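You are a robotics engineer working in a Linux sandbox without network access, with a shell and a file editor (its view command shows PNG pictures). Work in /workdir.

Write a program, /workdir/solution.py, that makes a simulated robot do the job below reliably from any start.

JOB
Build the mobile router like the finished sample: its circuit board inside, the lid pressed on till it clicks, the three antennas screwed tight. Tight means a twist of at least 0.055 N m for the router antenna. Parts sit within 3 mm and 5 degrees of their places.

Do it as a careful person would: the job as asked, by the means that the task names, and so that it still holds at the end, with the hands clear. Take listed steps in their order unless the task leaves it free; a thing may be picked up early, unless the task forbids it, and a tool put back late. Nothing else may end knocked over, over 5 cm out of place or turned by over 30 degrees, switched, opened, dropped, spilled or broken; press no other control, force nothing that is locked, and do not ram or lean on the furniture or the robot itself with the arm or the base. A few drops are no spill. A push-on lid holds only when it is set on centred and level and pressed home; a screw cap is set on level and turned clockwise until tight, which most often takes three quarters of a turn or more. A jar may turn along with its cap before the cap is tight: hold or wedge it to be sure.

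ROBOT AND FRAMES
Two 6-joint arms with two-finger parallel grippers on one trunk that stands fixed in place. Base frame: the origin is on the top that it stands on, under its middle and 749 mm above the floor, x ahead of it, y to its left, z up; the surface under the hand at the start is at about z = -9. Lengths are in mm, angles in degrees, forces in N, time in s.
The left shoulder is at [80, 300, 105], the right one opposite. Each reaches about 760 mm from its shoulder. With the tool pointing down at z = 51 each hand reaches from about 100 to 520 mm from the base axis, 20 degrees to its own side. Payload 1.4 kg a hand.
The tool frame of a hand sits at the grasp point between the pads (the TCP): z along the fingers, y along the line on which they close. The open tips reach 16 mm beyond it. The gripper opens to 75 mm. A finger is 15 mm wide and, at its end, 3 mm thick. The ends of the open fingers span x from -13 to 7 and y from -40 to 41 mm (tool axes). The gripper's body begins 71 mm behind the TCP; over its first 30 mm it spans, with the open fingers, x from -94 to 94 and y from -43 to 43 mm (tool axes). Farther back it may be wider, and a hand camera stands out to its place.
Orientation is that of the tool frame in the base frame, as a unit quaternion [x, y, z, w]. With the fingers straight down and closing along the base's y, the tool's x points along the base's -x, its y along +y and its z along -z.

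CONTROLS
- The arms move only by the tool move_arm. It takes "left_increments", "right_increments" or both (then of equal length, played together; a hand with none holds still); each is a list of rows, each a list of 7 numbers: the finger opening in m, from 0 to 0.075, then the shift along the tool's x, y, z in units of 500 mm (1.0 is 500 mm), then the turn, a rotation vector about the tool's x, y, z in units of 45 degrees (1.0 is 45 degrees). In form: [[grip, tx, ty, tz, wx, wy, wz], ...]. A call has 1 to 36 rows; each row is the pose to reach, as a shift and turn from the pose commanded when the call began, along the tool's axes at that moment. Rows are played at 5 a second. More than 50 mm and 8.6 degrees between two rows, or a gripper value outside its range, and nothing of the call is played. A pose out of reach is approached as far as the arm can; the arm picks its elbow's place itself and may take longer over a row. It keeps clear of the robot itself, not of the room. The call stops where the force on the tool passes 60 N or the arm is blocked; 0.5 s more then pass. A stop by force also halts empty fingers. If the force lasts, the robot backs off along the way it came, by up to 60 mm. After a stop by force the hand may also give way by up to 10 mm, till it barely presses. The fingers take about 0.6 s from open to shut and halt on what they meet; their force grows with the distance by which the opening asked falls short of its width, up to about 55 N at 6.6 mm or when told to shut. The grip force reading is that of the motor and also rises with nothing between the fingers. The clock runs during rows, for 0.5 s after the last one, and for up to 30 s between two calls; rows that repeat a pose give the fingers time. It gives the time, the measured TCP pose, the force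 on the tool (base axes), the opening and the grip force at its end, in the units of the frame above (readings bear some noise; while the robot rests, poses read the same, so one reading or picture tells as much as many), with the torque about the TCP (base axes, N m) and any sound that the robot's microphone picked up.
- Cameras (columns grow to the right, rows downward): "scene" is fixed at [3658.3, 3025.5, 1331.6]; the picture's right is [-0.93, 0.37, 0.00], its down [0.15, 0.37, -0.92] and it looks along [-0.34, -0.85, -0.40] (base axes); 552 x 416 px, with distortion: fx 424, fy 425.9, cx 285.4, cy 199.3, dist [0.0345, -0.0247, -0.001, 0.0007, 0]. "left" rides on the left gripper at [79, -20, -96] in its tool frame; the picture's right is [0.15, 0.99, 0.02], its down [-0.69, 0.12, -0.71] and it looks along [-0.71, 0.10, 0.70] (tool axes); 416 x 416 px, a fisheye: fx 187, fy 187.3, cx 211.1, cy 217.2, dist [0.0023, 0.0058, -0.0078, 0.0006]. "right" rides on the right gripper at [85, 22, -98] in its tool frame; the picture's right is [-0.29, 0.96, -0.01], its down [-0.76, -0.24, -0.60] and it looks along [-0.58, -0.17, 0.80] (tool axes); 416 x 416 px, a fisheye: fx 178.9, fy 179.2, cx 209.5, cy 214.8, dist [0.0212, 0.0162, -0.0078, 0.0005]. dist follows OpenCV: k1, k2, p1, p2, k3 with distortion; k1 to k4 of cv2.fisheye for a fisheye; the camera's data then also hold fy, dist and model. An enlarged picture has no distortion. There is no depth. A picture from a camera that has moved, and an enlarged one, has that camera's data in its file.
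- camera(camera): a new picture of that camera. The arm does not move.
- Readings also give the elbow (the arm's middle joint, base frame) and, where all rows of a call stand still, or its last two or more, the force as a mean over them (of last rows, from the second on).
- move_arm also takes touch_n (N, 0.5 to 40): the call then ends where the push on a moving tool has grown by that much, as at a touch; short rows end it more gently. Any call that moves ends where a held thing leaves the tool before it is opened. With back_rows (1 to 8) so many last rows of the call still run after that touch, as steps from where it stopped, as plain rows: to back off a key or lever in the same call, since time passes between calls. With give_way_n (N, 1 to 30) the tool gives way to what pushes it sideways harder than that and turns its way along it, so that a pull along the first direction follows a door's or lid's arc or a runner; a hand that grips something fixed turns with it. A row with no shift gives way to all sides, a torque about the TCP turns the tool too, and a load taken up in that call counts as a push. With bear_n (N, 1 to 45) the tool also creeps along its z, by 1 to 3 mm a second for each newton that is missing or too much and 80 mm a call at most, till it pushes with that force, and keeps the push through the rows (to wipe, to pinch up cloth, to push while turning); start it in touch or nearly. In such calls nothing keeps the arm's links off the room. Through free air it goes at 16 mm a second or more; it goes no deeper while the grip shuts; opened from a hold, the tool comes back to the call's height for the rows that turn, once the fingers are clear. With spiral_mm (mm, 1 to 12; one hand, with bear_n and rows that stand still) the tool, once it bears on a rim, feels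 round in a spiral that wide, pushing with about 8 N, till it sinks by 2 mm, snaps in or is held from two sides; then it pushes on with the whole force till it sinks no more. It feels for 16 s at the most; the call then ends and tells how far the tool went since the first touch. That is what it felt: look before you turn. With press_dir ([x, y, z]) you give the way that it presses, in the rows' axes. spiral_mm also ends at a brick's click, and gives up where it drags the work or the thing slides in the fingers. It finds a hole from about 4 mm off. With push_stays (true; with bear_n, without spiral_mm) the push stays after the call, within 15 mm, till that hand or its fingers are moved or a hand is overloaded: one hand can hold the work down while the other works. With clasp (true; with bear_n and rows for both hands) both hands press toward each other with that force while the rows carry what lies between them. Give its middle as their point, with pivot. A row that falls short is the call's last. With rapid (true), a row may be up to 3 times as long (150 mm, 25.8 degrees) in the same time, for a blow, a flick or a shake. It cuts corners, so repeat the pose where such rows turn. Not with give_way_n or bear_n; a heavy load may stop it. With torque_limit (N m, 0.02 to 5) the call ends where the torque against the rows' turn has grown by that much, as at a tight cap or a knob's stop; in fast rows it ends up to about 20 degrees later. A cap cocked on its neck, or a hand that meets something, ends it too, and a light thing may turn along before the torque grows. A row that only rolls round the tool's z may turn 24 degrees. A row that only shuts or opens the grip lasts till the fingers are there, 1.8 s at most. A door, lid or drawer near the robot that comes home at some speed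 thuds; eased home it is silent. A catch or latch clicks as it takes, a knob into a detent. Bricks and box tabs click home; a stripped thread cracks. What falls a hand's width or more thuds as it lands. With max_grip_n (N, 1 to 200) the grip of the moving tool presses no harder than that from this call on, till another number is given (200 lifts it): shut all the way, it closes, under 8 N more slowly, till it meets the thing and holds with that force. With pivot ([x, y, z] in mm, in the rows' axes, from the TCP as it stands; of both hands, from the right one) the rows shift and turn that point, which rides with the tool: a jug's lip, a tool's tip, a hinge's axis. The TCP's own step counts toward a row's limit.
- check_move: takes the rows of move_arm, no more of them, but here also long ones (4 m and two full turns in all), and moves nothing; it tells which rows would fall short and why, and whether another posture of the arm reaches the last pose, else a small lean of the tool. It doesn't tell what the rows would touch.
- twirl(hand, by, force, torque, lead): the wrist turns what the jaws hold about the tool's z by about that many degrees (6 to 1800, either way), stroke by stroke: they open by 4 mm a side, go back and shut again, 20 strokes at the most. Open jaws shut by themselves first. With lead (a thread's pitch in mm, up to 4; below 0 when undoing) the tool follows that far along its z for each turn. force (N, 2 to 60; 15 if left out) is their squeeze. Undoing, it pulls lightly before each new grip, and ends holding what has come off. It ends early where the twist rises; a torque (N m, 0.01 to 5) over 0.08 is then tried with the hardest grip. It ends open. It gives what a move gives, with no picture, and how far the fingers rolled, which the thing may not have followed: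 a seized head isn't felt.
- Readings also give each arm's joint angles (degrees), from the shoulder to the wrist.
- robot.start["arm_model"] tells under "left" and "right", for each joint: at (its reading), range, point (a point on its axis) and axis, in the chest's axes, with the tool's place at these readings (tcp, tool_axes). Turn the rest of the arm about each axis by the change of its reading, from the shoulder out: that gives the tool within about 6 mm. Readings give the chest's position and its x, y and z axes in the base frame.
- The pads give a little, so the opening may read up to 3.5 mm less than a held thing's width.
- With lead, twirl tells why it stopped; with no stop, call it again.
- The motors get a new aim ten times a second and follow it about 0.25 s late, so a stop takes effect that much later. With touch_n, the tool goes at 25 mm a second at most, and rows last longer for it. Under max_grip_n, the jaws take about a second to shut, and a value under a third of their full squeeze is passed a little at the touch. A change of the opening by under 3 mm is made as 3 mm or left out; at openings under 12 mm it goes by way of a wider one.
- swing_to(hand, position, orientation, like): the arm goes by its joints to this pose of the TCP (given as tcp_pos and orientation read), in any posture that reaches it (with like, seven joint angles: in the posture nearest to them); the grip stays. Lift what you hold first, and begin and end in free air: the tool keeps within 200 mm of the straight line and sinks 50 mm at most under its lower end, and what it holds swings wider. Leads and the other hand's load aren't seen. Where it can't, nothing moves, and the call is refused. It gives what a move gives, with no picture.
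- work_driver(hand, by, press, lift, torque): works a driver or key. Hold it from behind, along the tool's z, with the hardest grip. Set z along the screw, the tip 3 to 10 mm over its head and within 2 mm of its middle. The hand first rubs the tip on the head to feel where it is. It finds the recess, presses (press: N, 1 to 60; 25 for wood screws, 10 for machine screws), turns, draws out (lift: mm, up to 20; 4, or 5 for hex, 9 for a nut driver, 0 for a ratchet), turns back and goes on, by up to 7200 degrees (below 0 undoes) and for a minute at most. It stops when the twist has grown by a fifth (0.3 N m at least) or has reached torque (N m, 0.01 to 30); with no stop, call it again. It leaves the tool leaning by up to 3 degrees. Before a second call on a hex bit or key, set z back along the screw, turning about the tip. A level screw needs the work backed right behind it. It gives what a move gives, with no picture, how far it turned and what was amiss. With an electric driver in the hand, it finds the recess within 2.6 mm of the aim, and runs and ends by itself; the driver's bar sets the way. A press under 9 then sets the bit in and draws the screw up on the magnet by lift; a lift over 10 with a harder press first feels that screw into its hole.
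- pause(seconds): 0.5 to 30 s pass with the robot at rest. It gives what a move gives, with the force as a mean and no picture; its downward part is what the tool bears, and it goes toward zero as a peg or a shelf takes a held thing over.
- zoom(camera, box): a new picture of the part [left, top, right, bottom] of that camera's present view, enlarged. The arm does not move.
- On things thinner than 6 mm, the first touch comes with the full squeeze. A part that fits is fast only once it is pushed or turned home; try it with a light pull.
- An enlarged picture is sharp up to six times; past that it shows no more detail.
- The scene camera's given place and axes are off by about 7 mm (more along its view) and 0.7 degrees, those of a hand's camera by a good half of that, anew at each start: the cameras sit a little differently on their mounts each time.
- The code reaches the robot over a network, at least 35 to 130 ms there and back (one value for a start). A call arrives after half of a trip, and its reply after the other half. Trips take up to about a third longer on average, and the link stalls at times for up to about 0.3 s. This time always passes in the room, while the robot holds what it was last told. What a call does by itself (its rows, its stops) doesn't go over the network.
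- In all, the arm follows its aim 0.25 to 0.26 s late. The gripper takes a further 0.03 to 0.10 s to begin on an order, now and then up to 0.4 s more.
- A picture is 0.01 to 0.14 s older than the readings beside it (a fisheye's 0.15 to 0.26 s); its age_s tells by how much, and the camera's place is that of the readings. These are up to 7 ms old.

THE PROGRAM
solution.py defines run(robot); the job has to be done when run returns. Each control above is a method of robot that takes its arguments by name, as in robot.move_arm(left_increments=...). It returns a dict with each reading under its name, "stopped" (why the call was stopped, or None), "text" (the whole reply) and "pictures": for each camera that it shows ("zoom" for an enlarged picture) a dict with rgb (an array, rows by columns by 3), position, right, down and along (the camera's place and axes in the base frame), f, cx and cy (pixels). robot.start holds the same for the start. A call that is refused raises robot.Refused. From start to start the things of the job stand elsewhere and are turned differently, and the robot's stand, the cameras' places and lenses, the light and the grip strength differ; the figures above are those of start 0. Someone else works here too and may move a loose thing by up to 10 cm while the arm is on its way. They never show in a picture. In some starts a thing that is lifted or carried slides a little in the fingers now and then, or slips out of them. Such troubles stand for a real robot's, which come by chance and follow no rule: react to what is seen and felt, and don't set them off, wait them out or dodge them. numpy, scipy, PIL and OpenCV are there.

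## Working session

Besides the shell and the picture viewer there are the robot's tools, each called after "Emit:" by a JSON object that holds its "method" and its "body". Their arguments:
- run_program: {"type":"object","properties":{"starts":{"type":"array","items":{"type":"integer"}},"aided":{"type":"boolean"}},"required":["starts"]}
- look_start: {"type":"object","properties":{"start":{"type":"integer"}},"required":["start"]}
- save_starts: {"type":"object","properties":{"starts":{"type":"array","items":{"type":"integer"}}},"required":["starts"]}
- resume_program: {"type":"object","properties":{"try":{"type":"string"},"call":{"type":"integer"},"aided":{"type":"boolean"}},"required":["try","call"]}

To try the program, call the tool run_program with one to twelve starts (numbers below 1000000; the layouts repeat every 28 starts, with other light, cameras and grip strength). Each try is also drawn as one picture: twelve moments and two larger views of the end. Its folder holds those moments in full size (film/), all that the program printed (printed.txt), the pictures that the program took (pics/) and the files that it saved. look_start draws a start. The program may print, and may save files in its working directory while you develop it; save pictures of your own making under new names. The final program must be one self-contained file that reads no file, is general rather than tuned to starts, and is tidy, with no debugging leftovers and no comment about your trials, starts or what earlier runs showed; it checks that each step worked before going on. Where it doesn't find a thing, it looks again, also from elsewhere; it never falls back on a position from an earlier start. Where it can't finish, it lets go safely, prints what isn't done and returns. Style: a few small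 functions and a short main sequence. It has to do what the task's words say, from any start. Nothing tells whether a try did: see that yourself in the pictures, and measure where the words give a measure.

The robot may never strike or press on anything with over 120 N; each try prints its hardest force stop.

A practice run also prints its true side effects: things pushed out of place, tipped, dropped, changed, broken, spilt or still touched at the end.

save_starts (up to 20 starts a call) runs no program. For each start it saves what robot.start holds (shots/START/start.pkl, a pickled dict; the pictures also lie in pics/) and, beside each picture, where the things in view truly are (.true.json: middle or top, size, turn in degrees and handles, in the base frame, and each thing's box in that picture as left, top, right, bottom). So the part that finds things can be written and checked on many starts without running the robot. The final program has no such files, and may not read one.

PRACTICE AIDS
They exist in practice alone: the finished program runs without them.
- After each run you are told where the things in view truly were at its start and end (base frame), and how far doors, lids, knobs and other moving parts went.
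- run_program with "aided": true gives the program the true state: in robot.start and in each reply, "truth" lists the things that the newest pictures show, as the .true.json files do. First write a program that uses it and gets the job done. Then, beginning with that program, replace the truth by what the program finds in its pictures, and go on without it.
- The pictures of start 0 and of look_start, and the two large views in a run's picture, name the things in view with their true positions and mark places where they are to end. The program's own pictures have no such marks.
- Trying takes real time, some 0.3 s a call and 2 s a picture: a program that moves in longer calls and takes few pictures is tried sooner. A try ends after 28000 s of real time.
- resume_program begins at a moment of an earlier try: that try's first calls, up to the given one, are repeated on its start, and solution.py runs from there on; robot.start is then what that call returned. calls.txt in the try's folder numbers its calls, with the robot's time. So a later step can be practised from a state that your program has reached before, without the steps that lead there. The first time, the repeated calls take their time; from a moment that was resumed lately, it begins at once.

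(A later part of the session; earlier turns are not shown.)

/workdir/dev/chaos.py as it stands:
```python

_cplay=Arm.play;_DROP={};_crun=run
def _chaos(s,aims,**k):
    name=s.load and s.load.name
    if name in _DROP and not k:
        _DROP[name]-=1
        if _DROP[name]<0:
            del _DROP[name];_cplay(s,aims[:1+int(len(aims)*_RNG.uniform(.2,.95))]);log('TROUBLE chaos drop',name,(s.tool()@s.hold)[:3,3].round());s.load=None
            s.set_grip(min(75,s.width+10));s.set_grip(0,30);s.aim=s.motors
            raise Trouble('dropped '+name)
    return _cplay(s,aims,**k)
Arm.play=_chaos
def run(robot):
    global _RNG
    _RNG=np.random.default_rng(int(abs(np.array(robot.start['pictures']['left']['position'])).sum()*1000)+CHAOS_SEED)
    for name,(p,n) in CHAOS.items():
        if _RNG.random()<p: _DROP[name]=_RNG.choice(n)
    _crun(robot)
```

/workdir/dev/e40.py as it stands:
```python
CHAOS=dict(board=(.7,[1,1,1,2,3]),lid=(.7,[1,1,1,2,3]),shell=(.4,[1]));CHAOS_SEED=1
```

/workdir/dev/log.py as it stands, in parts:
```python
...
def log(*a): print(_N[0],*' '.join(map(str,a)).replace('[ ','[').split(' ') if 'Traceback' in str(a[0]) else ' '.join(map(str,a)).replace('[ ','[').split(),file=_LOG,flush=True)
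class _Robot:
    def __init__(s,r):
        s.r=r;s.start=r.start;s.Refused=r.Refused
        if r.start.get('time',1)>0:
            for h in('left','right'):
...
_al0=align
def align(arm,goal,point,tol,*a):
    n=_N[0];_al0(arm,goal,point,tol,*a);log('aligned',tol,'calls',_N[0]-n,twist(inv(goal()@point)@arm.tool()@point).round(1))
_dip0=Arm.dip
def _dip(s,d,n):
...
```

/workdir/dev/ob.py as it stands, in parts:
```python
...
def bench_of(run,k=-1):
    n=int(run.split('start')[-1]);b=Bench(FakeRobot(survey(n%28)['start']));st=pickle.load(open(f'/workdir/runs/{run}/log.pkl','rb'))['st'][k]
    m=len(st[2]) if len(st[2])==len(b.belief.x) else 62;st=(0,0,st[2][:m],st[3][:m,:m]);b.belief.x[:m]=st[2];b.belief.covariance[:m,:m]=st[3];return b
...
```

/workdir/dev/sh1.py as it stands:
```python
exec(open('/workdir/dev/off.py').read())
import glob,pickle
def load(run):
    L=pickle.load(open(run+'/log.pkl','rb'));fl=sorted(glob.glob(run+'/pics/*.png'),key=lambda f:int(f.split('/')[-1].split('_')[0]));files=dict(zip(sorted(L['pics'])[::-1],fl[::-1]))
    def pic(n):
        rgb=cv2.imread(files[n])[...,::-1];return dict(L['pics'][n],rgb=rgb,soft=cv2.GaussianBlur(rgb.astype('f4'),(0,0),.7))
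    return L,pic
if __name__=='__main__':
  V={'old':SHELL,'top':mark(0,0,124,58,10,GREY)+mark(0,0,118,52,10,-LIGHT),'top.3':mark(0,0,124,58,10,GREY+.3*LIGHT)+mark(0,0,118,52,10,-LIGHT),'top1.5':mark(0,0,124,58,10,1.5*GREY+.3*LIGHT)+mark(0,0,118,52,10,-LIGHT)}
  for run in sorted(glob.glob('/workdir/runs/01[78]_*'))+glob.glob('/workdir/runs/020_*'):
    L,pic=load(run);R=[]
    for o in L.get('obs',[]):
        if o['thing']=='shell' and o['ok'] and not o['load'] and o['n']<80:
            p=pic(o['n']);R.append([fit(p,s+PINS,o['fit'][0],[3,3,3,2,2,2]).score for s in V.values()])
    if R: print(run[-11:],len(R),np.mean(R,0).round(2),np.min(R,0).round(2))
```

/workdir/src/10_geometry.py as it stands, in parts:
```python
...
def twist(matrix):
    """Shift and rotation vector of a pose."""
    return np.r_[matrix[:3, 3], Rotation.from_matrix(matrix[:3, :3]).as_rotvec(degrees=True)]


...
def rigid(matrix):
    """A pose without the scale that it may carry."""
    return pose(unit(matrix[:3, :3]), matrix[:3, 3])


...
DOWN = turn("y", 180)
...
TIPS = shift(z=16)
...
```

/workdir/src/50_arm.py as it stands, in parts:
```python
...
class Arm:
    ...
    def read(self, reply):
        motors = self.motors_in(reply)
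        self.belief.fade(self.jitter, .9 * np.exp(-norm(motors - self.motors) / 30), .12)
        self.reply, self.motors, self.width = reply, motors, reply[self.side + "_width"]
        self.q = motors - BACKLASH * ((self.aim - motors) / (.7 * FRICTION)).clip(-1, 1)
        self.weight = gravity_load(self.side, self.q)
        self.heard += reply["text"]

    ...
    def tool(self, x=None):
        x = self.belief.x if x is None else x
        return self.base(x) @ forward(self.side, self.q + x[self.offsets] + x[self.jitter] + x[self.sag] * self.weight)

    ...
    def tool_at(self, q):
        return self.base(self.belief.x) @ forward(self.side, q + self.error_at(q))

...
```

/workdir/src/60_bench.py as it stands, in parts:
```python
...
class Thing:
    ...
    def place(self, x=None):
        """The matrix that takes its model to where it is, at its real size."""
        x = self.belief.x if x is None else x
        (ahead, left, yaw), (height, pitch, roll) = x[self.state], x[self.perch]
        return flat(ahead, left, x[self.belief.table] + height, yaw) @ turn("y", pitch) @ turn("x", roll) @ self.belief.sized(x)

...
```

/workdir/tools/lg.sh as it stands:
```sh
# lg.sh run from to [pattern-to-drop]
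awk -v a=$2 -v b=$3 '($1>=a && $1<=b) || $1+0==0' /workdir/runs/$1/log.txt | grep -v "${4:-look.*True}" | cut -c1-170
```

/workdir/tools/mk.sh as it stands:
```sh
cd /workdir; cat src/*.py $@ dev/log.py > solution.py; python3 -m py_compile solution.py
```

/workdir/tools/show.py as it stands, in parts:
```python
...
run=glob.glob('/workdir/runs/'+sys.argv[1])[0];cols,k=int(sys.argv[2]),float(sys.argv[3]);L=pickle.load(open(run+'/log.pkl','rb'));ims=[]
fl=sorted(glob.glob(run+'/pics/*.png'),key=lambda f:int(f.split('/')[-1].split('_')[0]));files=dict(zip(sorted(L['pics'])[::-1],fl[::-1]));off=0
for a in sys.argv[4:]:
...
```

Emit:
{"method": "run_program", "body": {"starts": [49,29,31,33,34,35,38,39,42,44,50,54]}}

```text
start 49: the program ran to its end; ended at 240 s after 346 calls; force stops 0; side effects: none; picture: runs/040_start49/film.png
truly, at the start (base frame, mm): router bottom shell middle [343.0, -67.0, 17.0], turned -178.0 degrees; router lid middle [404.0, 33.0, 8.0], turned -4.0 degrees; router antenna middle [238.0, 153.0, 41.0], turned 125.0 degrees; router antenna middle [254.0, 114.0, 41.0], turned -147.0 degrees; router antenna middle [270.0, 76.0, 41.0], turned -141.0 degrees; antenna holder middle [254.0, 114.0, 10.0], turned -68.0 degrees
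truly, at the end (base frame, mm): router bottom shell middle [343.0, -67.0, 17.0], turned -178.0 degrees; router circuit board middle [174.0, 82.0, 7.0], turned 108.0 degrees; router lid middle [404.0, 33.0, 8.0], turned -4.0 degrees; router antenna middle [238.0, 153.0, 41.0], turned 125.0 degrees; router antenna middle [254.0, 114.0, 41.0], turned -147.0 degrees; router antenna middle [270.0, 76.0, 41.0], turned -141.0 degrees; antenna holder middle [254.0, 114.0, 10.0], turned -68.0 degrees
insert_board: something keeps the hand from the board
insert_board: the board is not where it was
insert_board: the board is not where it was
insert_board: something keeps the hand from the board
insert_board: something keeps the hand from the board
insert_board: something keeps the hand from the shell
insert_board: something keeps the hand from the board
insert_board: something keeps the hand from the shell
Not done: insert_board, lay_lid_on, press_lid, make_room_to_screw, set_antenna, tighten, set_antenna, tighten, set_antenna, tighten

start 29: the program ran to its end; ended at 256 s after 237 calls; force stops 0; side effects: none; picture: runs/040_start29/film.png
truly, at the start (base frame, mm): router bottom shell middle [348.0, 45.0, 20.0], turned 139.0 degrees; router circuit board middle [213.0, -168.0, 9.0], turned -164.0 degrees; router lid middle [408.0, -130.0, 9.0], turned -40.0 degrees; antenna holder middle [86.0, 83.0, 12.0], turned -80.0 degrees
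truly, at the end (base frame, mm): router bottom shell middle [348.0, 45.0, 20.0], turned 139.0 degrees; router circuit board middle [213.0, -168.0, 9.0], turned -164.0 degrees; router lid middle [408.0, -130.0, 9.0], turned -40.0 degrees; antenna holder middle [86.0, 83.0, 12.0], turned -80.0 degrees
insert_board: something keeps the hand from the board
insert_board: something keeps the hand from the shell
insert_board: something keeps the hand from the shell
insert_board: something keeps the hand from the shell
insert_board: something keeps the hand from the shell
insert_board: something keeps the hand from the shell
insert_board: something keeps the hand from the shell
insert_board: something keeps the hand from the shell
Not done: insert_board, lay_lid_on, press_lid, make_room_to_screw, set_antenna, tighten, set_antenna, tighten, set_antenna, tighten

start 31: the program ran to its end; ended at 243 s after 250 calls; force stops 0; side effects: none; picture: runs/040_start31/film.png
truly, at the start (base frame, mm): router circuit board middle [269.0, 58.0, 6.0], turned 50.0 degrees; router lid middle [335.0, -229.0, 6.0], turned 140.0 degrees; router antenna middle [303.0, 312.0, 43.0], turned 30.0 degrees; router antenna middle [318.0, 269.0, 43.0], turned 162.0 degrees; router antenna middle [334.0, 226.0, 43.0], turned 159.0 degrees; antenna holder middle [318.0, 269.0, 9.0], turned -70.0 degrees
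truly, at the end (base frame, mm): router bottom shell middle [129.0, 92.0, 17.0], turned 54.0 degrees; router circuit board middle [269.0, 58.0, 6.0], turned 50.0 degrees; router lid middle [335.0, -229.0, 6.0], turned 140.0 degrees; router antenna middle [303.0, 312.0, 43.0], turned 30.0 degrees; router antenna middle [318.0, 269.0, 43.0], turned 162.0 degrees; router antenna middle [334.0, 226.0, 43.0], turned 159.0 degrees; antenna holder middle [318.0, 269.0, 9.0], turned -70.0 degrees
insert_board: something keeps the hand from the board
insert_board: something keeps the hand from the board
insert_board: something keeps the hand from the board
insert_board: something keeps the hand from the board
insert_board: something keeps the hand from the board
insert_board: something keeps the hand from the board
insert_board: something keeps the hand from the board
insert_board: something keeps the hand from the board
Not done: insert_board, lay_lid_on, press_lid, make_room_to_screw, set_antenna, tighten, set_antenna, tighten, set_antenna, tighten

start 33: the program ran to its end; ended at 258 s after 336 calls; force stops 0; side effects: none; picture: runs/040_start33/film.png
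truly, at the start (base frame, mm): router bottom shell middle [269.0, 72.0, 16.0], turned -166.0 degrees; router lid middle [303.0, -87.0, 6.0], turned 105.0 degrees
truly, at the end (base frame, mm): router bottom shell middle [269.0, 72.0, 16.0], turned -166.0 degrees; router circuit board middle [166.0, -30.0, 5.0], turned -98.0 degrees; router lid middle [303.0, -87.0, 6.0], turned 105.0 degrees; router antenna middle [89.0, 149.0, 40.0], turned -2.0 degrees; router antenna middle [71.0, 65.0, 40.0], turned -50.0 degrees; antenna holder middle [80.0, 107.0, 8.0], turned -102.0 degrees
insert_board: something keeps the hand from the board
insert_board: something keeps the hand from the board
insert_board: something keeps the hand from the board
insert_board: something keeps the hand from the board
insert_board: something keeps the hand from the shell
insert_board: something keeps the hand from the shell
insert_board: something keeps the hand from the shell
insert_board: something keeps the hand from the shell
Not done: insert_board, lay_lid_on, press_lid, make_room_to_screw, set_antenna, tighten, set_antenna, tighten, set_antenna, tighten

start 34: the program ran to its end; ended at 283 s after 282 calls; force stops 0; side effects: none; picture: runs/040_start34/film.png
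truly, at the start (base frame, mm): router bottom shell middle [322.0, -76.0, 11.0], turned -55.0 degrees; router circuit board middle [204.0, -193.0, 0.0], turned 175.0 degrees; router lid middle [168.0, -54.0, 1.0], turned -67.0 degrees; router antenna middle [268.0, 125.0, 36.0], turned -126.0 degrees; router antenna middle [298.0, 92.0, 36.0], turned -177.0 degrees; router antenna middle [328.0, 60.0, 36.0], turned -14.0 degrees; antenna holder middle [298.0, 92.0, 4.0], turned -47.0 degrees
truly, at the end (base frame, mm): router bottom shell middle [322.0, -76.0, 11.0], turned -55.0 degrees; router circuit board middle [204.0, -193.0, 0.0], turned 175.0 degrees; router lid middle [168.0, -54.0, 1.0], turned -67.0 degrees; router antenna middle [298.0, 92.0, 36.0], turned -177.0 degrees; router antenna middle [328.0, 60.0, 36.0], turned -14.0 degrees; antenna holder middle [298.0, 92.0, 4.0], turned -47.0 degrees
insert_board: something keeps the hand from the shell
insert_board: something keeps the hand from the shell
insert_board: something keeps the hand from the shell
insert_board: something keeps the hand from the shell
insert_board: something keeps the hand from the shell
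insert_board: something keeps the hand from the shell
insert_board: something keeps the hand from the shell
insert_board: something keeps the hand from the shell
Not done: insert_board, lay_lid_on, press_lid, make_room_to_screw, set_antenna, tighten, set_antenna, tighten, set_antenna, tighten

start 35: the program ran to its end; ended at 255 s after 208 calls; force stops 0; side effects: none; picture: runs/040_start35/film.png
truly, at the start (base frame, mm): router bottom shell middle [323.0, -31.0, 16.0], turned -179.0 degrees; router circuit board middle [359.0, -259.0, 5.0], turned -39.0 degrees; router antenna middle [225.0, 133.0, 41.0], turned -27.0 degrees; router antenna middle [256.0, 101.0, 41.0], turned 100.0 degrees; router antenna middle [288.0, 69.0, 41.0], turned -148.0 degrees; antenna holder middle [256.0, 101.0, 8.0], turned -46.0 degrees
truly, at the end (base frame, mm): router bottom shell middle [323.0, -31.0, 16.0], turned -179.0 degrees; router circuit board middle [359.0, -259.0, 5.0], turned -39.0 degrees; router lid middle [101.0, -125.0, 5.0], turned -163.0 degrees; router antenna middle [225.0, 133.0, 41.0], turned -27.0 degrees; router antenna middle [256.0, 101.0, 41.0], turned 100.0 degrees; router antenna middle [288.0, 69.0, 41.0], turned -148.0 degrees; antenna holder middle [256.0, 101.0, 8.0], turned -46.0 degrees
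insert_board: something keeps the hand from the shell
insert_board: something keeps the hand from the shell
insert_board: something keeps the hand from the shell
insert_board: something keeps the hand from the shell
insert_board: something keeps the hand from the shell
insert_board: something keeps the hand from the shell
insert_board: something keeps the hand from the shell
insert_board: something keeps the hand from the shell
Not done: insert_board, lay_lid_on, press_lid, make_room_to_screw, set_antenna, tighten, set_antenna, tighten, set_antenna, tighten

start 38: the program ran to its end; ended at 247 s after 232 calls; force stops 0; side effects: none; picture: runs/040_start38/film.png
truly, at the start (base frame, mm): router bottom shell middle [349.0, 9.0, 20.0], turned -124.0 degrees; router circuit board middle [319.0, -205.0, 8.0], turned -149.0 degrees; router lid middle [165.0, -97.0, 9.0], turned 142.0 degrees; antenna holder middle [230.0, 81.0, 12.0], turned -57.0 degrees
truly, at the end (base frame, mm): router bottom shell middle [349.0, 9.0, 20.0], turned -124.0 degrees; router circuit board middle [319.0, -205.0, 8.0], turned -149.0 degrees; router lid middle [165.0, -97.0, 9.0], turned 142.0 degrees; router antenna middle [203.0, 122.0, 47.0], turned 150.0 degrees; antenna holder middle [230.0, 81.0, 12.0], turned -57.0 degrees
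insert_board: something keeps the hand from the board
insert_board: something keeps the hand from the board
insert_board: something keeps the hand from the board
insert_board: something keeps the hand from the board
insert_board: something keeps the hand from the shell
insert_board: something keeps the hand from the shell
insert_board: something keeps the hand from the shell
insert_board: something keeps the hand from the shell
Not done: insert_board, lay_lid_on, press_lid, make_room_to_screw, set_antenna, tighten, set_antenna, tighten, set_antenna, tighten

start 39: the program ran to its end; ended at 257 s after 225 calls; force stops 0; side effects: none; picture: runs/040_start39/film.png
truly, at the start (base frame, mm): router bottom shell middle [319.0, -8.0, 18.0], turned -168.0 degrees; router circuit board middle [323.0, -164.0, 7.0], turned -100.0 degrees; router lid middle [148.0, -3.0, 8.0], turned 84.0 degrees; router antenna middle [275.0, 180.0, 43.0], turned 36.0 degrees; antenna holder middle [245.0, 147.0, 11.0], turned -133.0 degrees
truly, at the end (base frame, mm): router bottom shell middle [319.0, -8.0, 18.0], turned -168.0 degrees; router circuit board middle [323.0, -164.0, 7.0], turned -100.0 degrees; router lid middle [148.0, -3.0, 8.0], turned 84.0 degrees; router antenna middle [275.0, 180.0, 43.0], turned 36.0 degrees; router antenna middle [245.0, 147.0, 43.0], turned -30.0 degrees; router antenna middle [215.0, 115.0, 43.0], turned -106.0 degrees; antenna holder middle [245.0, 147.0, 11.0], turned -133.0 degrees
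insert_board: something keeps the hand from the shell
insert_board: something keeps the hand from the shell
insert_board: something keeps the hand from the shell
insert_board: something keeps the hand from the shell
insert_board: something keeps the hand from the shell
insert_board: something keeps the hand from the shell
insert_board: something keeps the hand from the shell
insert_board: something keeps the hand from the shell
Not done: insert_board, lay_lid_on, press_lid, make_room_to_screw, set_antenna, tighten, set_antenna, tighten, set_antenna, tighten

start 42: the program ran to its end; ended at 242 s after 191 calls; force stops 0; side effects: none; picture: runs/040_start42/film.png
truly, at the start (base frame, mm): router bottom shell middle [245.0, -64.0, 19.0], turned 135.0 degrees; router circuit board middle [295.0, -306.0, 8.0], turned 5.0 degrees; router lid middle [438.0, -32.0, 8.0], turned 119.0 degrees; antenna holder middle [205.0, 104.0, 11.0], turned -69.0 degrees
truly, at the end (base frame, mm): router bottom shell middle [245.0, -64.0, 19.0], turned 135.0 degrees; router circuit board middle [295.0, -306.0, 8.0], turned 5.0 degrees; router lid middle [438.0, -32.0, 8.0], turned 119.0 degrees; router antenna middle [189.0, 145.0, 44.0], turned -93.0 degrees; router antenna middle [205.0, 104.0, 44.0], turned 174.0 degrees; router antenna middle [221.0, 63.0, 44.0], turned 174.0 degrees; antenna holder middle [205.0, 104.0, 11.0], turned -69.0 degrees
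insert_board: something keeps the hand from the board
insert_board: something keeps the hand from the board
insert_board: something keeps the hand from the board
insert_board: something keeps the hand from the shell
insert_board: something keeps the hand from the shell
insert_board: something keeps the hand from the board
insert_board: something keeps the hand from the shell
insert_board: something keeps the hand from the shell
Not done: insert_board, lay_lid_on, press_lid, make_room_to_screw, set_antenna, tighten, set_antenna, tighten, set_antenna, tighten

start 44: the program ran to its end; ended at 278 s after 223 calls; force stops 0; side effects: none; picture: runs/040_start44/film.png
truly, at the start (base frame, mm): router circuit board middle [382.0, -285.0, 4.0], turned -85.0 degrees; router lid middle [373.0, -23.0, 5.0], turned -114.0 degrees; antenna holder middle [167.0, 138.0, 8.0], turned -56.0 degrees
truly, at the end (base frame, mm): router bottom shell middle [194.0, -105.0, 15.0], turned 107.0 degrees; router circuit board middle [382.0, -285.0, 4.0], turned -85.0 degrees; router lid middle [373.0, -23.0, 5.0], turned -114.0 degrees; antenna holder middle [167.0, 138.0, 8.0], turned -56.0 degrees
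insert_board: something keeps the hand from the shell
insert_board: something keeps the hand from the shell
insert_board: something keeps the hand from the shell
insert_board: something keeps the hand from the shell
insert_board: something keeps the hand from the shell
insert_board: something keeps the hand from the shell
insert_board: something keeps the hand from the shell
insert_board: something keeps the hand from the shell
Not done: insert_board, lay_lid_on, press_lid, make_room_to_screw, set_antenna, tighten, set_antenna, tighten, set_antenna, tighten

start 50: the program ran to its end; ended at 234 s after 214 calls; force stops 0; side effects: none; picture: runs/040_start50/film.png
truly, at the start (base frame, mm): router bottom shell middle [271.0, 78.0, 12.0], turned 19.0 degrees; router lid middle [336.0, -178.0, 2.0], turned 23.0 degrees; antenna holder middle [158.0, 100.0, 4.0], turned -95.0 degrees
truly, at the end (base frame, mm): router bottom shell middle [271.0, 78.0, 12.0], turned 19.0 degrees; router circuit board middle [153.0, -51.0, 1.0], turned 130.0 degrees; router lid middle [336.0, -178.0, 2.0], turned 23.0 degrees; router antenna middle [158.0, 100.0, 36.0], turned -99.0 degrees; router antenna middle [154.0, 57.0, 36.0], turned -162.0 degrees; antenna holder middle [158.0, 100.0, 4.0], turned -95.0 degrees
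insert_board: something keeps the hand from the board
insert_board: something keeps the hand from the board
insert_board: something keeps the hand from the shell
insert_board: something keeps the hand from the shell
insert_board: something keeps the hand from the shell
insert_board: something keeps the hand from the shell
insert_board: something keeps the hand from the shell
insert_board: something keeps the hand from the shell
Not done: insert_board, lay_lid_on, press_lid, make_room_to_screw, set_antenna, tighten, set_antenna, tighten, set_antenna, tighten

start 54: the program ran to its end; ended at 226 s after 181 calls; force stops 0; side effects: none; picture: runs/040_start54/film.png
truly, at the start (base frame, mm): router bottom shell middle [241.0, -26.0, 14.0], turned 28.0 degrees; router circuit board middle [360.0, -195.0, 3.0], turned 11.0 degrees; router antenna middle [262.0, 203.0, 39.0], turned -1.0 degrees; router antenna middle [266.0, 158.0, 39.0], turned 139.0 degrees; router antenna middle [270.0, 113.0, 39.0], turned -2.0 degrees; antenna holder middle [266.0, 158.0, 6.0], turned -85.0 degrees; price card middle [488.0, 716.0, 155.0], turned 137.0 degrees
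truly, at the end (base frame, mm): router bottom shell middle [241.0, -26.0, 14.0], turned 28.0 degrees; router circuit board middle [360.0, -195.0, 3.0], turned 11.0 degrees; router lid middle [160.0, -148.0, 3.0], turned -19.0 degrees; router antenna middle [262.0, 203.0, 39.0], turned -1.0 degrees; router antenna middle [266.0, 158.0, 39.0], turned 139.0 degrees; router antenna middle [270.0, 113.0, 39.0], turned -2.0 degrees; antenna holder middle [266.0, 158.0, 6.0], turned -85.0 degrees
insert_board: something keeps the hand from the board
insert_board: something keeps the hand from the board
insert_board: something keeps the hand from the board
insert_board: something keeps the hand from the board
insert_board: something keeps the hand from the board
insert_board: something keeps the hand from the board
insert_board: something keeps the hand from the board
insert_board: something keeps the hand from the board
Not done: insert_board, lay_lid_on, press_lid, make_room_to_screw, set_antenna, tighten, set_antenna, tighten, set_antenna, tighten
```

```bash
cd /workdir && python3 - <<'E'
s=open('dev/log.py').read()
s=s.replace("n=_N[0];_al0(arm,goal,point,tol,*a);log(","n=_N[0];ok=_al0(arm,goal,point,tol,*a);log(").replace("@arm.tool()@point).round(1))\n","@arm.tool()@point).round(1));return ok\n")
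open('dev/log.py','w').write(s)
E
grep -A1 '^def align' dev/log.py; sh tools/mk.sh dev/chaos.py dev/e40.py
```

```text
def align(arm,goal,point,tol,*a):
    n=_N[0];ok=_al0(arm,goal,point,tol,*a);log('aligned',tol,'calls',_N[0]-n,twist(inv(goal()@point)@arm.tool()@point).round(1));return ok
```

Emit:
{"method": "run_program", "body": {"starts": [49]}}

```text
start 49: the program ran to its end; ended at 1068 s after 858 calls; force stops 0; side effects: none; picture: runs/041_start49/film.png
truly, at the start (base frame, mm): router bottom shell middle [343.0, -67.0, 17.0], turned -178.0 degrees; router lid middle [404.0, 33.0, 8.0], turned -4.0 degrees; router antenna middle [238.0, 153.0, 41.0], turned 125.0 degrees; router antenna middle [254.0, 114.0, 41.0], turned -147.0 degrees; router antenna middle [270.0, 76.0, 41.0], turned -141.0 degrees; antenna holder middle [254.0, 114.0, 10.0], turned -68.0 degrees
truly, at the end (base frame, mm): router bottom shell middle [261.0, -10.0, 17.0], turned -27.0 degrees; router lid middle [261.0, -10.0, 19.0], turned -26.0 degrees; router antenna middle [301.0, -16.0, 66.0], turned -172.0 degrees; router antenna middle [267.0, 1.0, 66.0], turned -140.0 degrees; router antenna middle [232.0, 19.0, 66.0], turned -166.0 degrees; antenna holder middle [254.0, 114.0, 10.0], turned -68.0 degrees
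insert_board: the board is not where it was
The router is built.
```

Emit:
{"method": "run_program", "body": {"starts": [29,31,33,34,35,38,39,42,44,50,54,46]}}

```text
start 29: the program ran to its end; ended at 1303 s after 1132 calls; force stops 0; side effects: none; picture: runs/042_start29/film.png
truly, at the start (base frame, mm): router bottom shell middle [348.0, 45.0, 20.0], turned 139.0 degrees; router circuit board middle [213.0, -168.0, 9.0], turned -164.0 degrees; router lid middle [408.0, -130.0, 9.0], turned -40.0 degrees; antenna holder middle [86.0, 83.0, 12.0], turned -80.0 degrees
truly, at the end (base frame, mm): router bottom shell middle [295.0, 59.0, 20.0], turned 13.0 degrees; router circuit board middle [296.0, 59.0, 15.0], turned 13.0 degrees; router lid middle [295.0, 59.0, 22.0], turned 13.0 degrees; router antenna middle [292.0, 73.0, 74.0], turned 139.0 degrees; router antenna middle [250.0, 64.0, 74.0], turned 75.0 degrees; router antenna middle [334.0, 83.0, 74.0], turned -62.0 degrees; antenna holder middle [86.0, 80.0, 12.0], turned -80.0 degrees
insert_board: dropped board
lay_lid_on: dropped lid
The router is built.

start 31: the program ran to its end; ended at 1174 s after 1196 calls; force stops 0; side effects: none; picture: runs/042_start31/film.png
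truly, at the start (base frame, mm): router circuit board middle [269.0, 58.0, 6.0], turned 50.0 degrees; router lid middle [335.0, -229.0, 6.0], turned 140.0 degrees; router antenna middle [303.0, 312.0, 43.0], turned 30.0 degrees; router antenna middle [318.0, 269.0, 43.0], turned 162.0 degrees; router antenna middle [334.0, 226.0, 43.0], turned 159.0 degrees; antenna holder middle [318.0, 269.0, 9.0], turned -70.0 degrees
truly, at the end (base frame, mm): router bottom shell middle [260.0, 97.0, 17.0], turned -142.0 degrees; router lid middle [260.0, 97.0, 19.0], turned -143.0 degrees; router antenna middle [302.0, 112.0, 70.0], turned -21.0 degrees; router antenna middle [235.0, 59.0, 70.0], turned -173.0 degrees; router antenna middle [268.0, 85.0, 70.0], turned -149.0 degrees; antenna holder middle [321.0, 269.0, 9.0], turned -70.0 degrees
insert_board: the board has slid to the finger tips
insert_board: the board has slid to the finger tips
insert_board: the board is not where it was
lay_lid_on: dropped shell
lay_lid_on: dropped lid
tighten: the shell is not where it was
The router is built.

start 33: the program ran to its end; ended at 1112 s after 1083 calls; force stops 0; side effects: none; picture: runs/042_start33/film.png
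truly, at the start (base frame, mm): router bottom shell middle [269.0, 72.0, 16.0], turned -166.0 degrees; router lid middle [303.0, -87.0, 6.0], turned 105.0 degrees
truly, at the end (base frame, mm): router bottom shell middle [262.0, 91.0, 16.0], turned -179.0 degrees; router circuit board middle [262.0, 91.0, 11.0], turned -179.0 degrees; router lid middle [262.0, 91.0, 17.0], turned -179.0 degrees; router antenna middle [262.0, 77.0, 65.0], turned -83.0 degrees; router antenna middle [222.0, 77.0, 65.0], turned 61.0 degrees; router antenna middle [302.0, 78.0, 65.0], turned 126.0 degrees; antenna holder middle [79.0, 103.0, 8.0], turned -103.0 degrees
The router is built.

start 34: the program ran to its end; ended at 1406 s after 1087 calls; force stops 0; side effects: none; picture: runs/042_start34/film.png
truly, at the start (base frame, mm): router bottom shell middle [322.0, -76.0, 11.0], turned -55.0 degrees; router circuit board middle [204.0, -193.0, 0.0], turned 175.0 degrees; router lid middle [168.0, -54.0, 1.0], turned -67.0 degrees; router antenna middle [268.0, 125.0, 36.0], turned -126.0 degrees; router antenna middle [298.0, 92.0, 36.0], turned -177.0 degrees; router antenna middle [328.0, 60.0, 36.0], turned -14.0 degrees; antenna holder middle [298.0, 92.0, 4.0], turned -47.0 degrees
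truly, at the end (base frame, mm): router bottom shell middle [267.0, -4.0, 11.0], turned 147.0 degrees; router circuit board middle [267.0, -4.0, 6.0], turned 147.0 degrees; router lid middle [267.0, -4.0, 13.0], turned 147.0 degrees; router antenna middle [294.0, -38.0, 62.0], turned 85.0 degrees; router antenna middle [225.0, 6.0, 62.0], turned -160.0 degrees; router antenna middle [260.0, -16.0, 62.0], turned -27.0 degrees; antenna holder middle [298.0, 93.0, 4.0], turned -47.0 degrees
insert_board: dropped shell
lay_lid_on: dropped lid
The router is built.

start 35: the program ran to its end; ended at 1227 s after 1160 calls; force stops 0; side effects: none; picture: runs/042_start35/film.png
truly, at the start (base frame, mm): router bottom shell middle [323.0, -31.0, 16.0], turned -179.0 degrees; router circuit board middle [359.0, -259.0, 5.0], turned -39.0 degrees; router antenna middle [225.0, 133.0, 41.0], turned -27.0 degrees; router antenna middle [256.0, 101.0, 41.0], turned 100.0 degrees; router antenna middle [288.0, 69.0, 41.0], turned -148.0 degrees; antenna holder middle [256.0, 101.0, 8.0], turned -46.0 degrees
truly, at the end (base frame, mm): router bottom shell middle [197.0, -4.0, 16.0], turned 170.0 degrees; router lid middle [197.0, -4.0, 17.0], turned 170.0 degrees; router antenna middle [194.0, -17.0, 68.0], turned 14.0 degrees; router antenna middle [153.0, -10.0, 68.0], turned 141.0 degrees; router antenna middle [236.0, -25.0, 68.0], turned -169.0 degrees; antenna holder middle [258.0, 99.0, 8.0], turned -46.0 degrees
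insert_board: dropped board
insert_board: something keeps the hand from the board
The router is built.

start 38: the program ran to its end; ended at 993 s after 781 calls; force stops 0; side effects: none; picture: runs/042_start38/film.png
truly, at the start (base frame, mm): router bottom shell middle [349.0, 9.0, 20.0], turned -124.0 degrees; router circuit board middle [319.0, -205.0, 8.0], turned -149.0 degrees; router lid middle [165.0, -97.0, 9.0], turned 142.0 degrees; antenna holder middle [230.0, 81.0, 12.0], turned -57.0 degrees
truly, at the end (base frame, mm): router bottom shell middle [151.0, 25.0, 20.0], turned -110.0 degrees; router lid middle [151.0, 25.0, 22.0], turned -109.0 degrees; router antenna middle [150.0, -23.0, 75.0], turned -135.0 degrees; router antenna middle [166.0, 20.0, 75.0], turned 173.0 degrees; router antenna middle [181.0, 62.0, 75.0], turned -141.0 degrees; antenna holder middle [231.0, 80.0, 12.0], turned -57.0 degrees
make_room_to_screw: dropped shell
The router is built.

start 39: the program ran to its end; ended at 1421 s after 1283 calls; force stops 0; side effects: none; picture: runs/042_start39/film.png
truly, at the start (base frame, mm): router bottom shell middle [319.0, -8.0, 18.0], turned -168.0 degrees; router circuit board middle [323.0, -164.0, 7.0], turned -100.0 degrees; router lid middle [148.0, -3.0, 8.0], turned 84.0 degrees; router antenna middle [275.0, 180.0, 43.0], turned 36.0 degrees; antenna holder middle [245.0, 147.0, 11.0], turned -133.0 degrees
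truly, at the end (base frame, mm): 
insert_board: dropped shell
lay_lid_on: dropped lid
lay_lid_on: the lid is not where it was
lay_lid_on: the lid does not go onto the studs
lay_lid_on: the lid is not where it was
lay_lid_on: the lid does not go onto the studs
lay_lid_on: the lid does not go onto the studs
lay_lid_on: the lid sits askew in the fingers
lay_lid_on: the lid sits askew in the fingers
Not done: lay_lid_on, press_lid, make_room_to_screw, set_antenna, tighten, set_antenna, tighten, set_antenna, tighten

start 42: the program ran to its end; ended at 1121 s after 913 calls; force stops 0; side effects: none; picture: runs/042_start42/film.png
truly, at the start (base frame, mm): router bottom shell middle [245.0, -64.0, 19.0], turned 135.0 degrees; router circuit board middle [295.0, -306.0, 8.0], turned 5.0 degrees; router lid middle [438.0, -32.0, 8.0], turned 119.0 degrees; antenna holder middle [205.0, 104.0, 11.0], turned -69.0 degrees
truly, at the end (base frame, mm): router bottom shell middle [307.0, 124.0, 19.0], turned -94.0 degrees; router lid middle [307.0, 124.0, 20.0], turned -95.0 degrees; router antenna middle [317.0, 82.0, 70.0], turned -89.0 degrees; router antenna middle [320.0, 123.0, 70.0], turned -107.0 degrees; router antenna middle [324.0, 164.0, 70.0], turned -77.0 degrees; antenna holder middle [206.0, 103.0, 11.0], turned -69.0 degrees
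insert_board: the board is not where it was
insert_board: dropped board
lay_lid_on: dropped lid
make_room_to_screw: dropped shell
The router is built.

start 44: the program ran to its end; ended at 1179 s after 993 calls; force stops 0; side effects: none; picture: runs/042_start44/film.png
truly, at the start (base frame, mm): router circuit board middle [382.0, -285.0, 4.0], turned -85.0 degrees; router lid middle [373.0, -23.0, 5.0], turned -114.0 degrees; antenna holder middle [167.0, 138.0, 8.0], turned -56.0 degrees
truly, at the end (base frame, mm): router bottom shell middle [209.0, -26.0, 15.0], turned -14.0 degrees; router circuit board middle [208.0, -25.0, 10.0], turned -14.0 degrees; router lid middle [209.0, -26.0, 17.0], turned -13.0 degrees; router antenna middle [172.0, -3.0, 66.0], turned 19.0 degrees; router antenna middle [212.0, -13.0, 66.0], turned -106.0 degrees; router antenna middle [252.0, -22.0, 66.0], turned -8.0 degrees; antenna holder middle [169.0, 136.0, 8.0], turned -56.0 degrees
insert_board: dropped shell
lay_lid_on: dropped lid
The router is built.

start 50: the program ran to its end; ended at 1115 s after 939 calls; force stops 0; side effects: none; picture: runs/042_start50/film.png
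truly, at the start (base frame, mm): router bottom shell middle [271.0, 78.0, 12.0], turned 19.0 degrees; router lid middle [336.0, -178.0, 2.0], turned 23.0 degrees; antenna holder middle [158.0, 100.0, 4.0], turned -95.0 degrees
truly, at the end (base frame, mm): router bottom shell middle [257.0, 55.0, 12.0], turned -56.0 degrees; router circuit board middle [257.0, 56.0, 7.0], turned -56.0 degrees; router lid middle [257.0, 55.0, 13.0], turned -56.0 degrees; router antenna middle [291.0, 29.0, 62.0], turned 17.0 degrees; router antenna middle [268.0, 63.0, 62.0], turned 32.0 degrees; router antenna middle [245.0, 96.0, 62.0], turned -91.0 degrees; antenna holder middle [158.0, 98.0, 4.0], turned -95.0 degrees
The router is built.

start 54: the program ran to its end; ended at 1106 s after 992 calls; force stops 0; side effects: none; picture: runs/042_start54/film.png
truly, at the start (base frame, mm): router bottom shell middle [241.0, -26.0, 14.0], turned 28.0 degrees; router circuit board middle [360.0, -195.0, 3.0], turned 11.0 degrees; router antenna middle [262.0, 203.0, 39.0], turned -1.0 degrees; router antenna middle [266.0, 158.0, 39.0], turned 139.0 degrees; router antenna middle [270.0, 113.0, 39.0], turned -2.0 degrees; antenna holder middle [266.0, 158.0, 6.0], turned -85.0 degrees; price card middle [488.0, 716.0, 155.0], turned 137.0 degrees
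truly, at the end (base frame, mm): router bottom shell middle [241.0, -25.0, 14.0], turned 24.0 degrees; router circuit board middle [242.0, -25.0, 9.0], turned 24.0 degrees; router lid middle [241.0, -25.0, 15.0], turned 24.0 degrees; router antenna middle [274.0, 5.0, 66.0], turned -155.0 degrees; router antenna middle [197.0, -29.0, 66.0], turned 135.0 degrees; router antenna middle [235.0, -12.0, 66.0], turned -141.0 degrees; antenna holder middle [268.0, 157.0, 6.0], turned -85.0 degrees
insert_board: dropped board
insert_board: no hand can get at the board
The router is built.

start 46: the program ran to its end; ended at 1185 s after 1356 calls; force stops 0; side effects: none; picture: runs/042_start46/film.png
truly, at the start (base frame, mm): router bottom shell middle [208.0, -13.0, 19.0], turned 7.0 degrees; router circuit board middle [315.0, -181.0, 7.0], turned -122.0 degrees; router lid middle [173.0, -173.0, 8.0], turned -32.0 degrees; router antenna middle [271.0, 255.0, 46.0], turned -159.0 degrees; router antenna middle [277.0, 207.0, 46.0], turned -48.0 degrees; router antenna middle [284.0, 160.0, 46.0], turned -26.0 degrees; antenna holder middle [277.0, 207.0, 11.0], turned -83.0 degrees
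truly, at the end (base frame, mm): router bottom shell middle [204.0, -3.0, 19.0], turned -25.0 degrees; router circuit board middle [204.0, -2.0, 14.0], turned -25.0 degrees; router lid middle [204.0, -3.0, 21.0], turned -25.0 degrees; router antenna middle [251.0, -8.0, 75.0], turned 13.0 degrees; router antenna middle [210.0, 11.0, 75.0], turned 4.0 degrees; router antenna middle [169.0, 30.0, 75.0], turned 41.0 degrees; antenna holder middle [278.0, 207.0, 11.0], turned -83.0 degrees
insert_board: the board has slid to the finger tips
insert_board: dropped board
lay_lid_on: the right arm stopped: the lid slipped out
lay_lid_on: dropped lid
The router is built.
```

```bash
cd /workdir && grep -h 'chaos drop' runs/042_start*/log.txt | awk '{printf "%s %s; ",$5,$NF}'; echo; grep 'TROUBLE\|dip\|set_down\|sample \[' runs/042_start39/log.txt | cut -c1-110 | awk '$2!="dip"||(k++%4==0)' | head -36; echo; grep 'TROUBLE' runs/042_start31/log.txt | cut -c1-90
```

```text
board 51.]; lid 62.]; shell 13.]; lid 66.]; shell 7.]; lid 80.]; board 74.]; shell 107.]; shell 9.]; lid 59.]; board 70.]; lid 58.]; shell 9.]; shell 4.]; lid 45.]; board 12.]; lid 7.]; board 41.]; 
60 sample [440 177 -96] board [320 -165 -100] lid [146 -3 83] holder [244 146 47] shell [317 -9 -169] scale [0
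79 >> set_down ['right']
80 TROUBLE chaos drop shell [324. -2. 9.]
82 TROUBLE dropped shell
93 sample [441 177 -96] board [320 -165 -100] lid [146 -3 83] holder [244 146 47] shell [317 9 -150] scale [0.
125 dip 8.4 [-1.7 -1.1 -10.8] [-1.2, -1.3, 0.3]
149 TROUBLE chaos drop lid [241. 12. 59.]
151 TROUBLE dropped lid
187 TROUBLE the lid is not where it was
437 dip 17.5 [-0.4 -0.2 -0.2] [-3.9, 4.9, 9.8]
549 dip 17.4 [0.1 0. -0.2] [-3.5, 4.5, 9.3]
552 TROUBLE the lid does not go onto the studs
553 >> set_down ['left']
599 TROUBLE the lid is not where it was
679 >> set_down ['right']
773 dip 6.9 [-0.2 -1.1 -4.4] [-3.0, -4.2, 2.5]
850 dip 7.6 [-0.8 -0.8 -5.3] [-2.9, -5.0, 3.2]
852 TROUBLE the lid does not go onto the studs
857 >> set_down ['right']
991 dip 17.2 [-0.1 0.3 -0.5] [-4.1, 4.0, 8.4]
1087 dip 6.4 [-0.4 0.8 -4.1] [-1.0, 0.3, 4.0]
1090 TROUBLE the lid does not go onto the studs
1091 >> set_down ['left']
1184 TROUBLE the lid sits askew in the fingers
1185 >> set_down ['left']
1261 dip 18.0 [-0.3 0.1 -0.6] [-2.7, 4.0, 9.3]
1266 TROUBLE the lid sits askew in the fingers
1266 >> set_down ['left']

79 TROUBLE the board has slid to the finger tips
143 TROUBLE the board has slid to the finger tips
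171 TROUBLE the board is not where it was
277 TROUBLE chaos drop shell [146. 85. 13.]
279 TROUBLE dropped shell
312 TROUBLE chaos drop lid [159. 152. 66.]
314 TROUBLE dropped lid
1142 TROUBLE the shell is not where it was
```

```bash
cd /workdir && python3 - <<'E'
s=open('tools/show.py').read()
s=s.replace("files=dict(zip(sorted(L['pics'])[::-1],fl[::-1]));off=0","files=dict(zip(sorted(L['pics'])[::-1],fl[::-1]));off=0;assert len(fl)-len(L['pics']) in(0,3),(len(fl),len(L['pics']))")
open('tools/show.py','w').write(s)
E
sh tools/lg.sh 042_start39 151 440 | grep -v 'aligned 2\|aligned 1' | cut -c1-80 | head -24; python3 tools/show.py 042_start39 4 0.7 156-161r 185-187 425-430; sh tools/lg.sh 042_start31 62 146 | cut -c1-80 | grep 'measure\|aligned 1'
```

```text
151 TROUBLE dropped lid
151 >> recover []
168 measure 0.18 [0. -0.3 0.7 1.7 -1.7 2.3]
169 measure 0.10 [1.4 -0.8 -0. -0.3 -2.1 0.4]
170 measure 0.19 [-1.5 -5.5 5.5 -3.9 4.9 4.6]
173 look r shell False 0.52/161 [315 7 -150] d [0. 0. 0.]
174 measure 1.00 [0.5 -1.3 -0.7 -3.1 -1.6 0.8]
178 >> pick ['lid']
186 look l lid False 0.16/38 [245 -7 139] d [0. 0. 0.]
187 look l lid False 0.37/70 [245 -7 139] d [0. 0. 0.]
187 TROUBLE the lid is not where it was
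187 >> recover []
204 measure 0.18 [4.9 4.4 -3.1 -0.2 -2.3 -4.1]
205 measure 0.08 [4. -2.2 11.3 -5.1 6.2 4.7]
206 measure 0.17 [-3.7 -2.3 -0.2 1.6 -1.7 2.2]
211 measure 0.56 [0.9 -4.6 -3.2 -0.3 0.1 0. ]
212 measure 0.55 [-1.5 8.4 -6.6 1.8 1.4 1.5]
213 measure 0.57 [3.5 -9.9 -7.9 -2.3 -4.1 4.2]
219 measure 0.57 [0.6 -3.5 -2.9 -0.8 -0.3 0.4]
220 measure 0.57 [-0.6 3.2 -2.6 0.7 0. 0.1]
221 measure 0.58 [1.1 -6.6 -5.7 -2.2 -3.4 3. ]
224 measure 0.18 [0.4 0.2 1.4 -2.6 0.1 -1.5]
225 measure 0.18 [-0.1 -0.3 1.6 2. -0. -1.5]
226 measure 0.11 [-0.2 -0.2 2.3 3.1 1.6 -0.3]
72 aligned 1 calls 3 [0.4 0.6 -0.8 -0.1 -0.3 0.2]
76 measure 0.90 [0.4 0.4 0.3 -0. -0.2 0.1]
78 measure 0.44 [0.5 0.6 -4.2 1.4 -0.2 -0.3]
79 measure 0.95 [ 0.1 -2.1 -12.7 -12.9 -0.2 -0.4]
82 measure 0.99 [0.1 0. -0.3 -0.9 0. 0. ]
136 aligned 1 calls 7 [-0.2 -0.5 -0.9 0.1 0.3 -0.2]
140 measure 0.85 [0.5 -0.1 0.7 0.1 0.3 0.4]
142 measure 0.42 [-2. -3.8 -0.9 1.2 4. 2.5]
143 measure 0.89 [0.2 -0.8 -9.3 -5.6 -0.7 -0.2]
```

View /workdir/v/t.jpg

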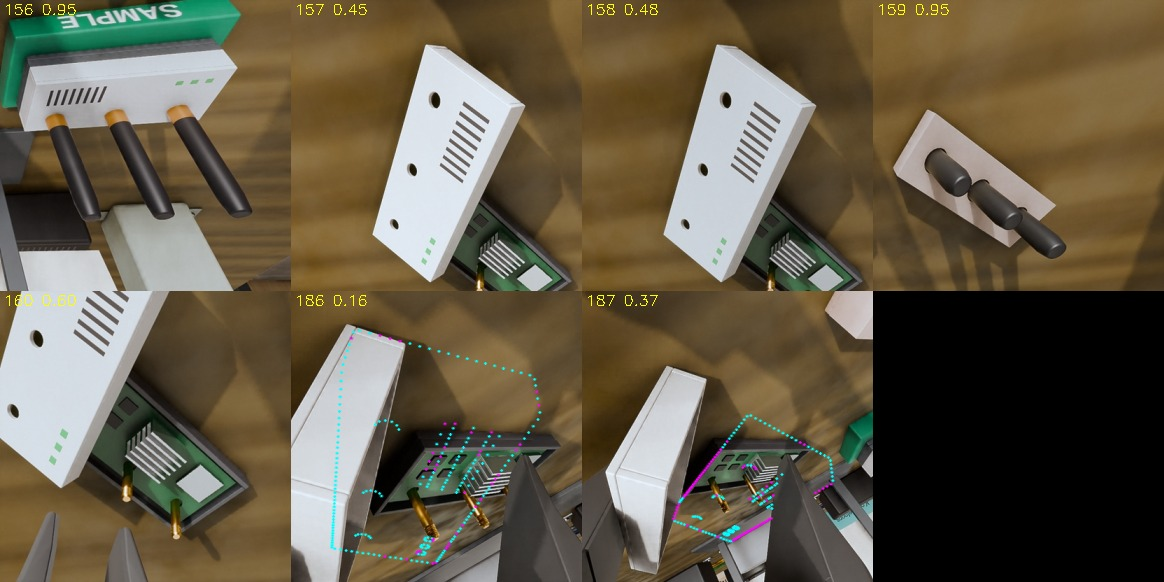

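```bash
cd /workdir && sh tools/lg.sh 042_start39 174 186 NONE | cut -c1-90; sh tools/lg.sh 042_start39 227 436 NONE | grep -v 'measure 0.[0-5]\|sample\|holder\|shell' | cut -c1-80 | head -14; python3 tools/show.py 042_start39 4 0.7 180-184 554-600
```

```text
174 measure 1.00 [0.5 -1.3 -0.7 -3.1 -1.6 0.8]
175 look r lid True 1.00/237 [244 -8 139] d [0. 0. 0.]
178 >> pick ['lid']
182 look l lid True 1.00/226 [245 -7 139] d [0.8 0.2 -0.1]
184 look l lid True 0.99/230 [245 -7 139] d [0.1 0. -0. ]
184 aligned 2 calls 1 [0.7 0.2 -1. 0.4 -0. -0.4]
186 look l lid False 0.16/38 [245 -7 139] d [0. 0. 0.]
282 >> lay_lid_on []
306 >> pick ['lid']
311 look l lid True 0.56/133 [211 -51 137] d [-0.1 -0.1 0.1]
313 look l lid True 0.58/138 [211 -51 137] d [0. 0. 0.]
315 look l lid True 0.58/139 [211 -51 137] d [-0.1 -0. -0. ]
315 aligned 2 calls 3 [-0.2 -0.2 -1.5 -0.4 -0.4 0.1]
317 look l lid True 0.57/135 [211 -50 137] d [0. 0. -0.]
319 look l lid True 0.57/136 [211 -50 137] d [-0. 0. 0.1]
321 look l lid True 0.56/133 [211 -50 137] d [-0. 0. -0.1]
321 aligned 1 calls 5 [-0.4 0.1 1.3 -0.5 -0.3 0.1]
326 >> lower_onto_studs ['left']
335 aligned 2.5 calls 0 [-0.1 -0.3 0.9 -0. 0.3 -0.3]
352 aligned 0.5 calls 16 [0.4 0.7 9.5 -0.2 0.1 -0.1]
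353 dip 17.4 [-0.3 -0. -0.1] [-1.5, 3.4, 9.7]
```

```bash
cd /workdir && python3 tools/show.py 042_start39 4 0.75 182 184 311 317; cat > dev/t.py <<'E'
exec(open('/workdir/dev/ob.py').read())
run='042_start39';L=pickle.load(open(f'runs/{run}/log.pkl','rb'));st=L['st']
k=[i for i,s in enumerate(st) if s[1]==178][0];b=bench_of(run,k);print(b.belief.x[b.lid.perch])
for m in L['mov']:
    if 180<=m['n']<186: print(m['n'],twist(inv(rigid(b.lid.place()))@b.arms[0].tool_at(m['q'])@TIPS@inv(DOWN)).round(1))
E
python3 dev/t.py
```

```text
[ 14.31   0.13 -30.34]
181 [ 19.  -19.   43.7  19.1  -0.6 178.8]
183 [  18.   -12.4   22.7  -18.7    0.6 -178.9]
185 [ 18.7  -2.7   6.4  18.7  -0.4 178.9]
```

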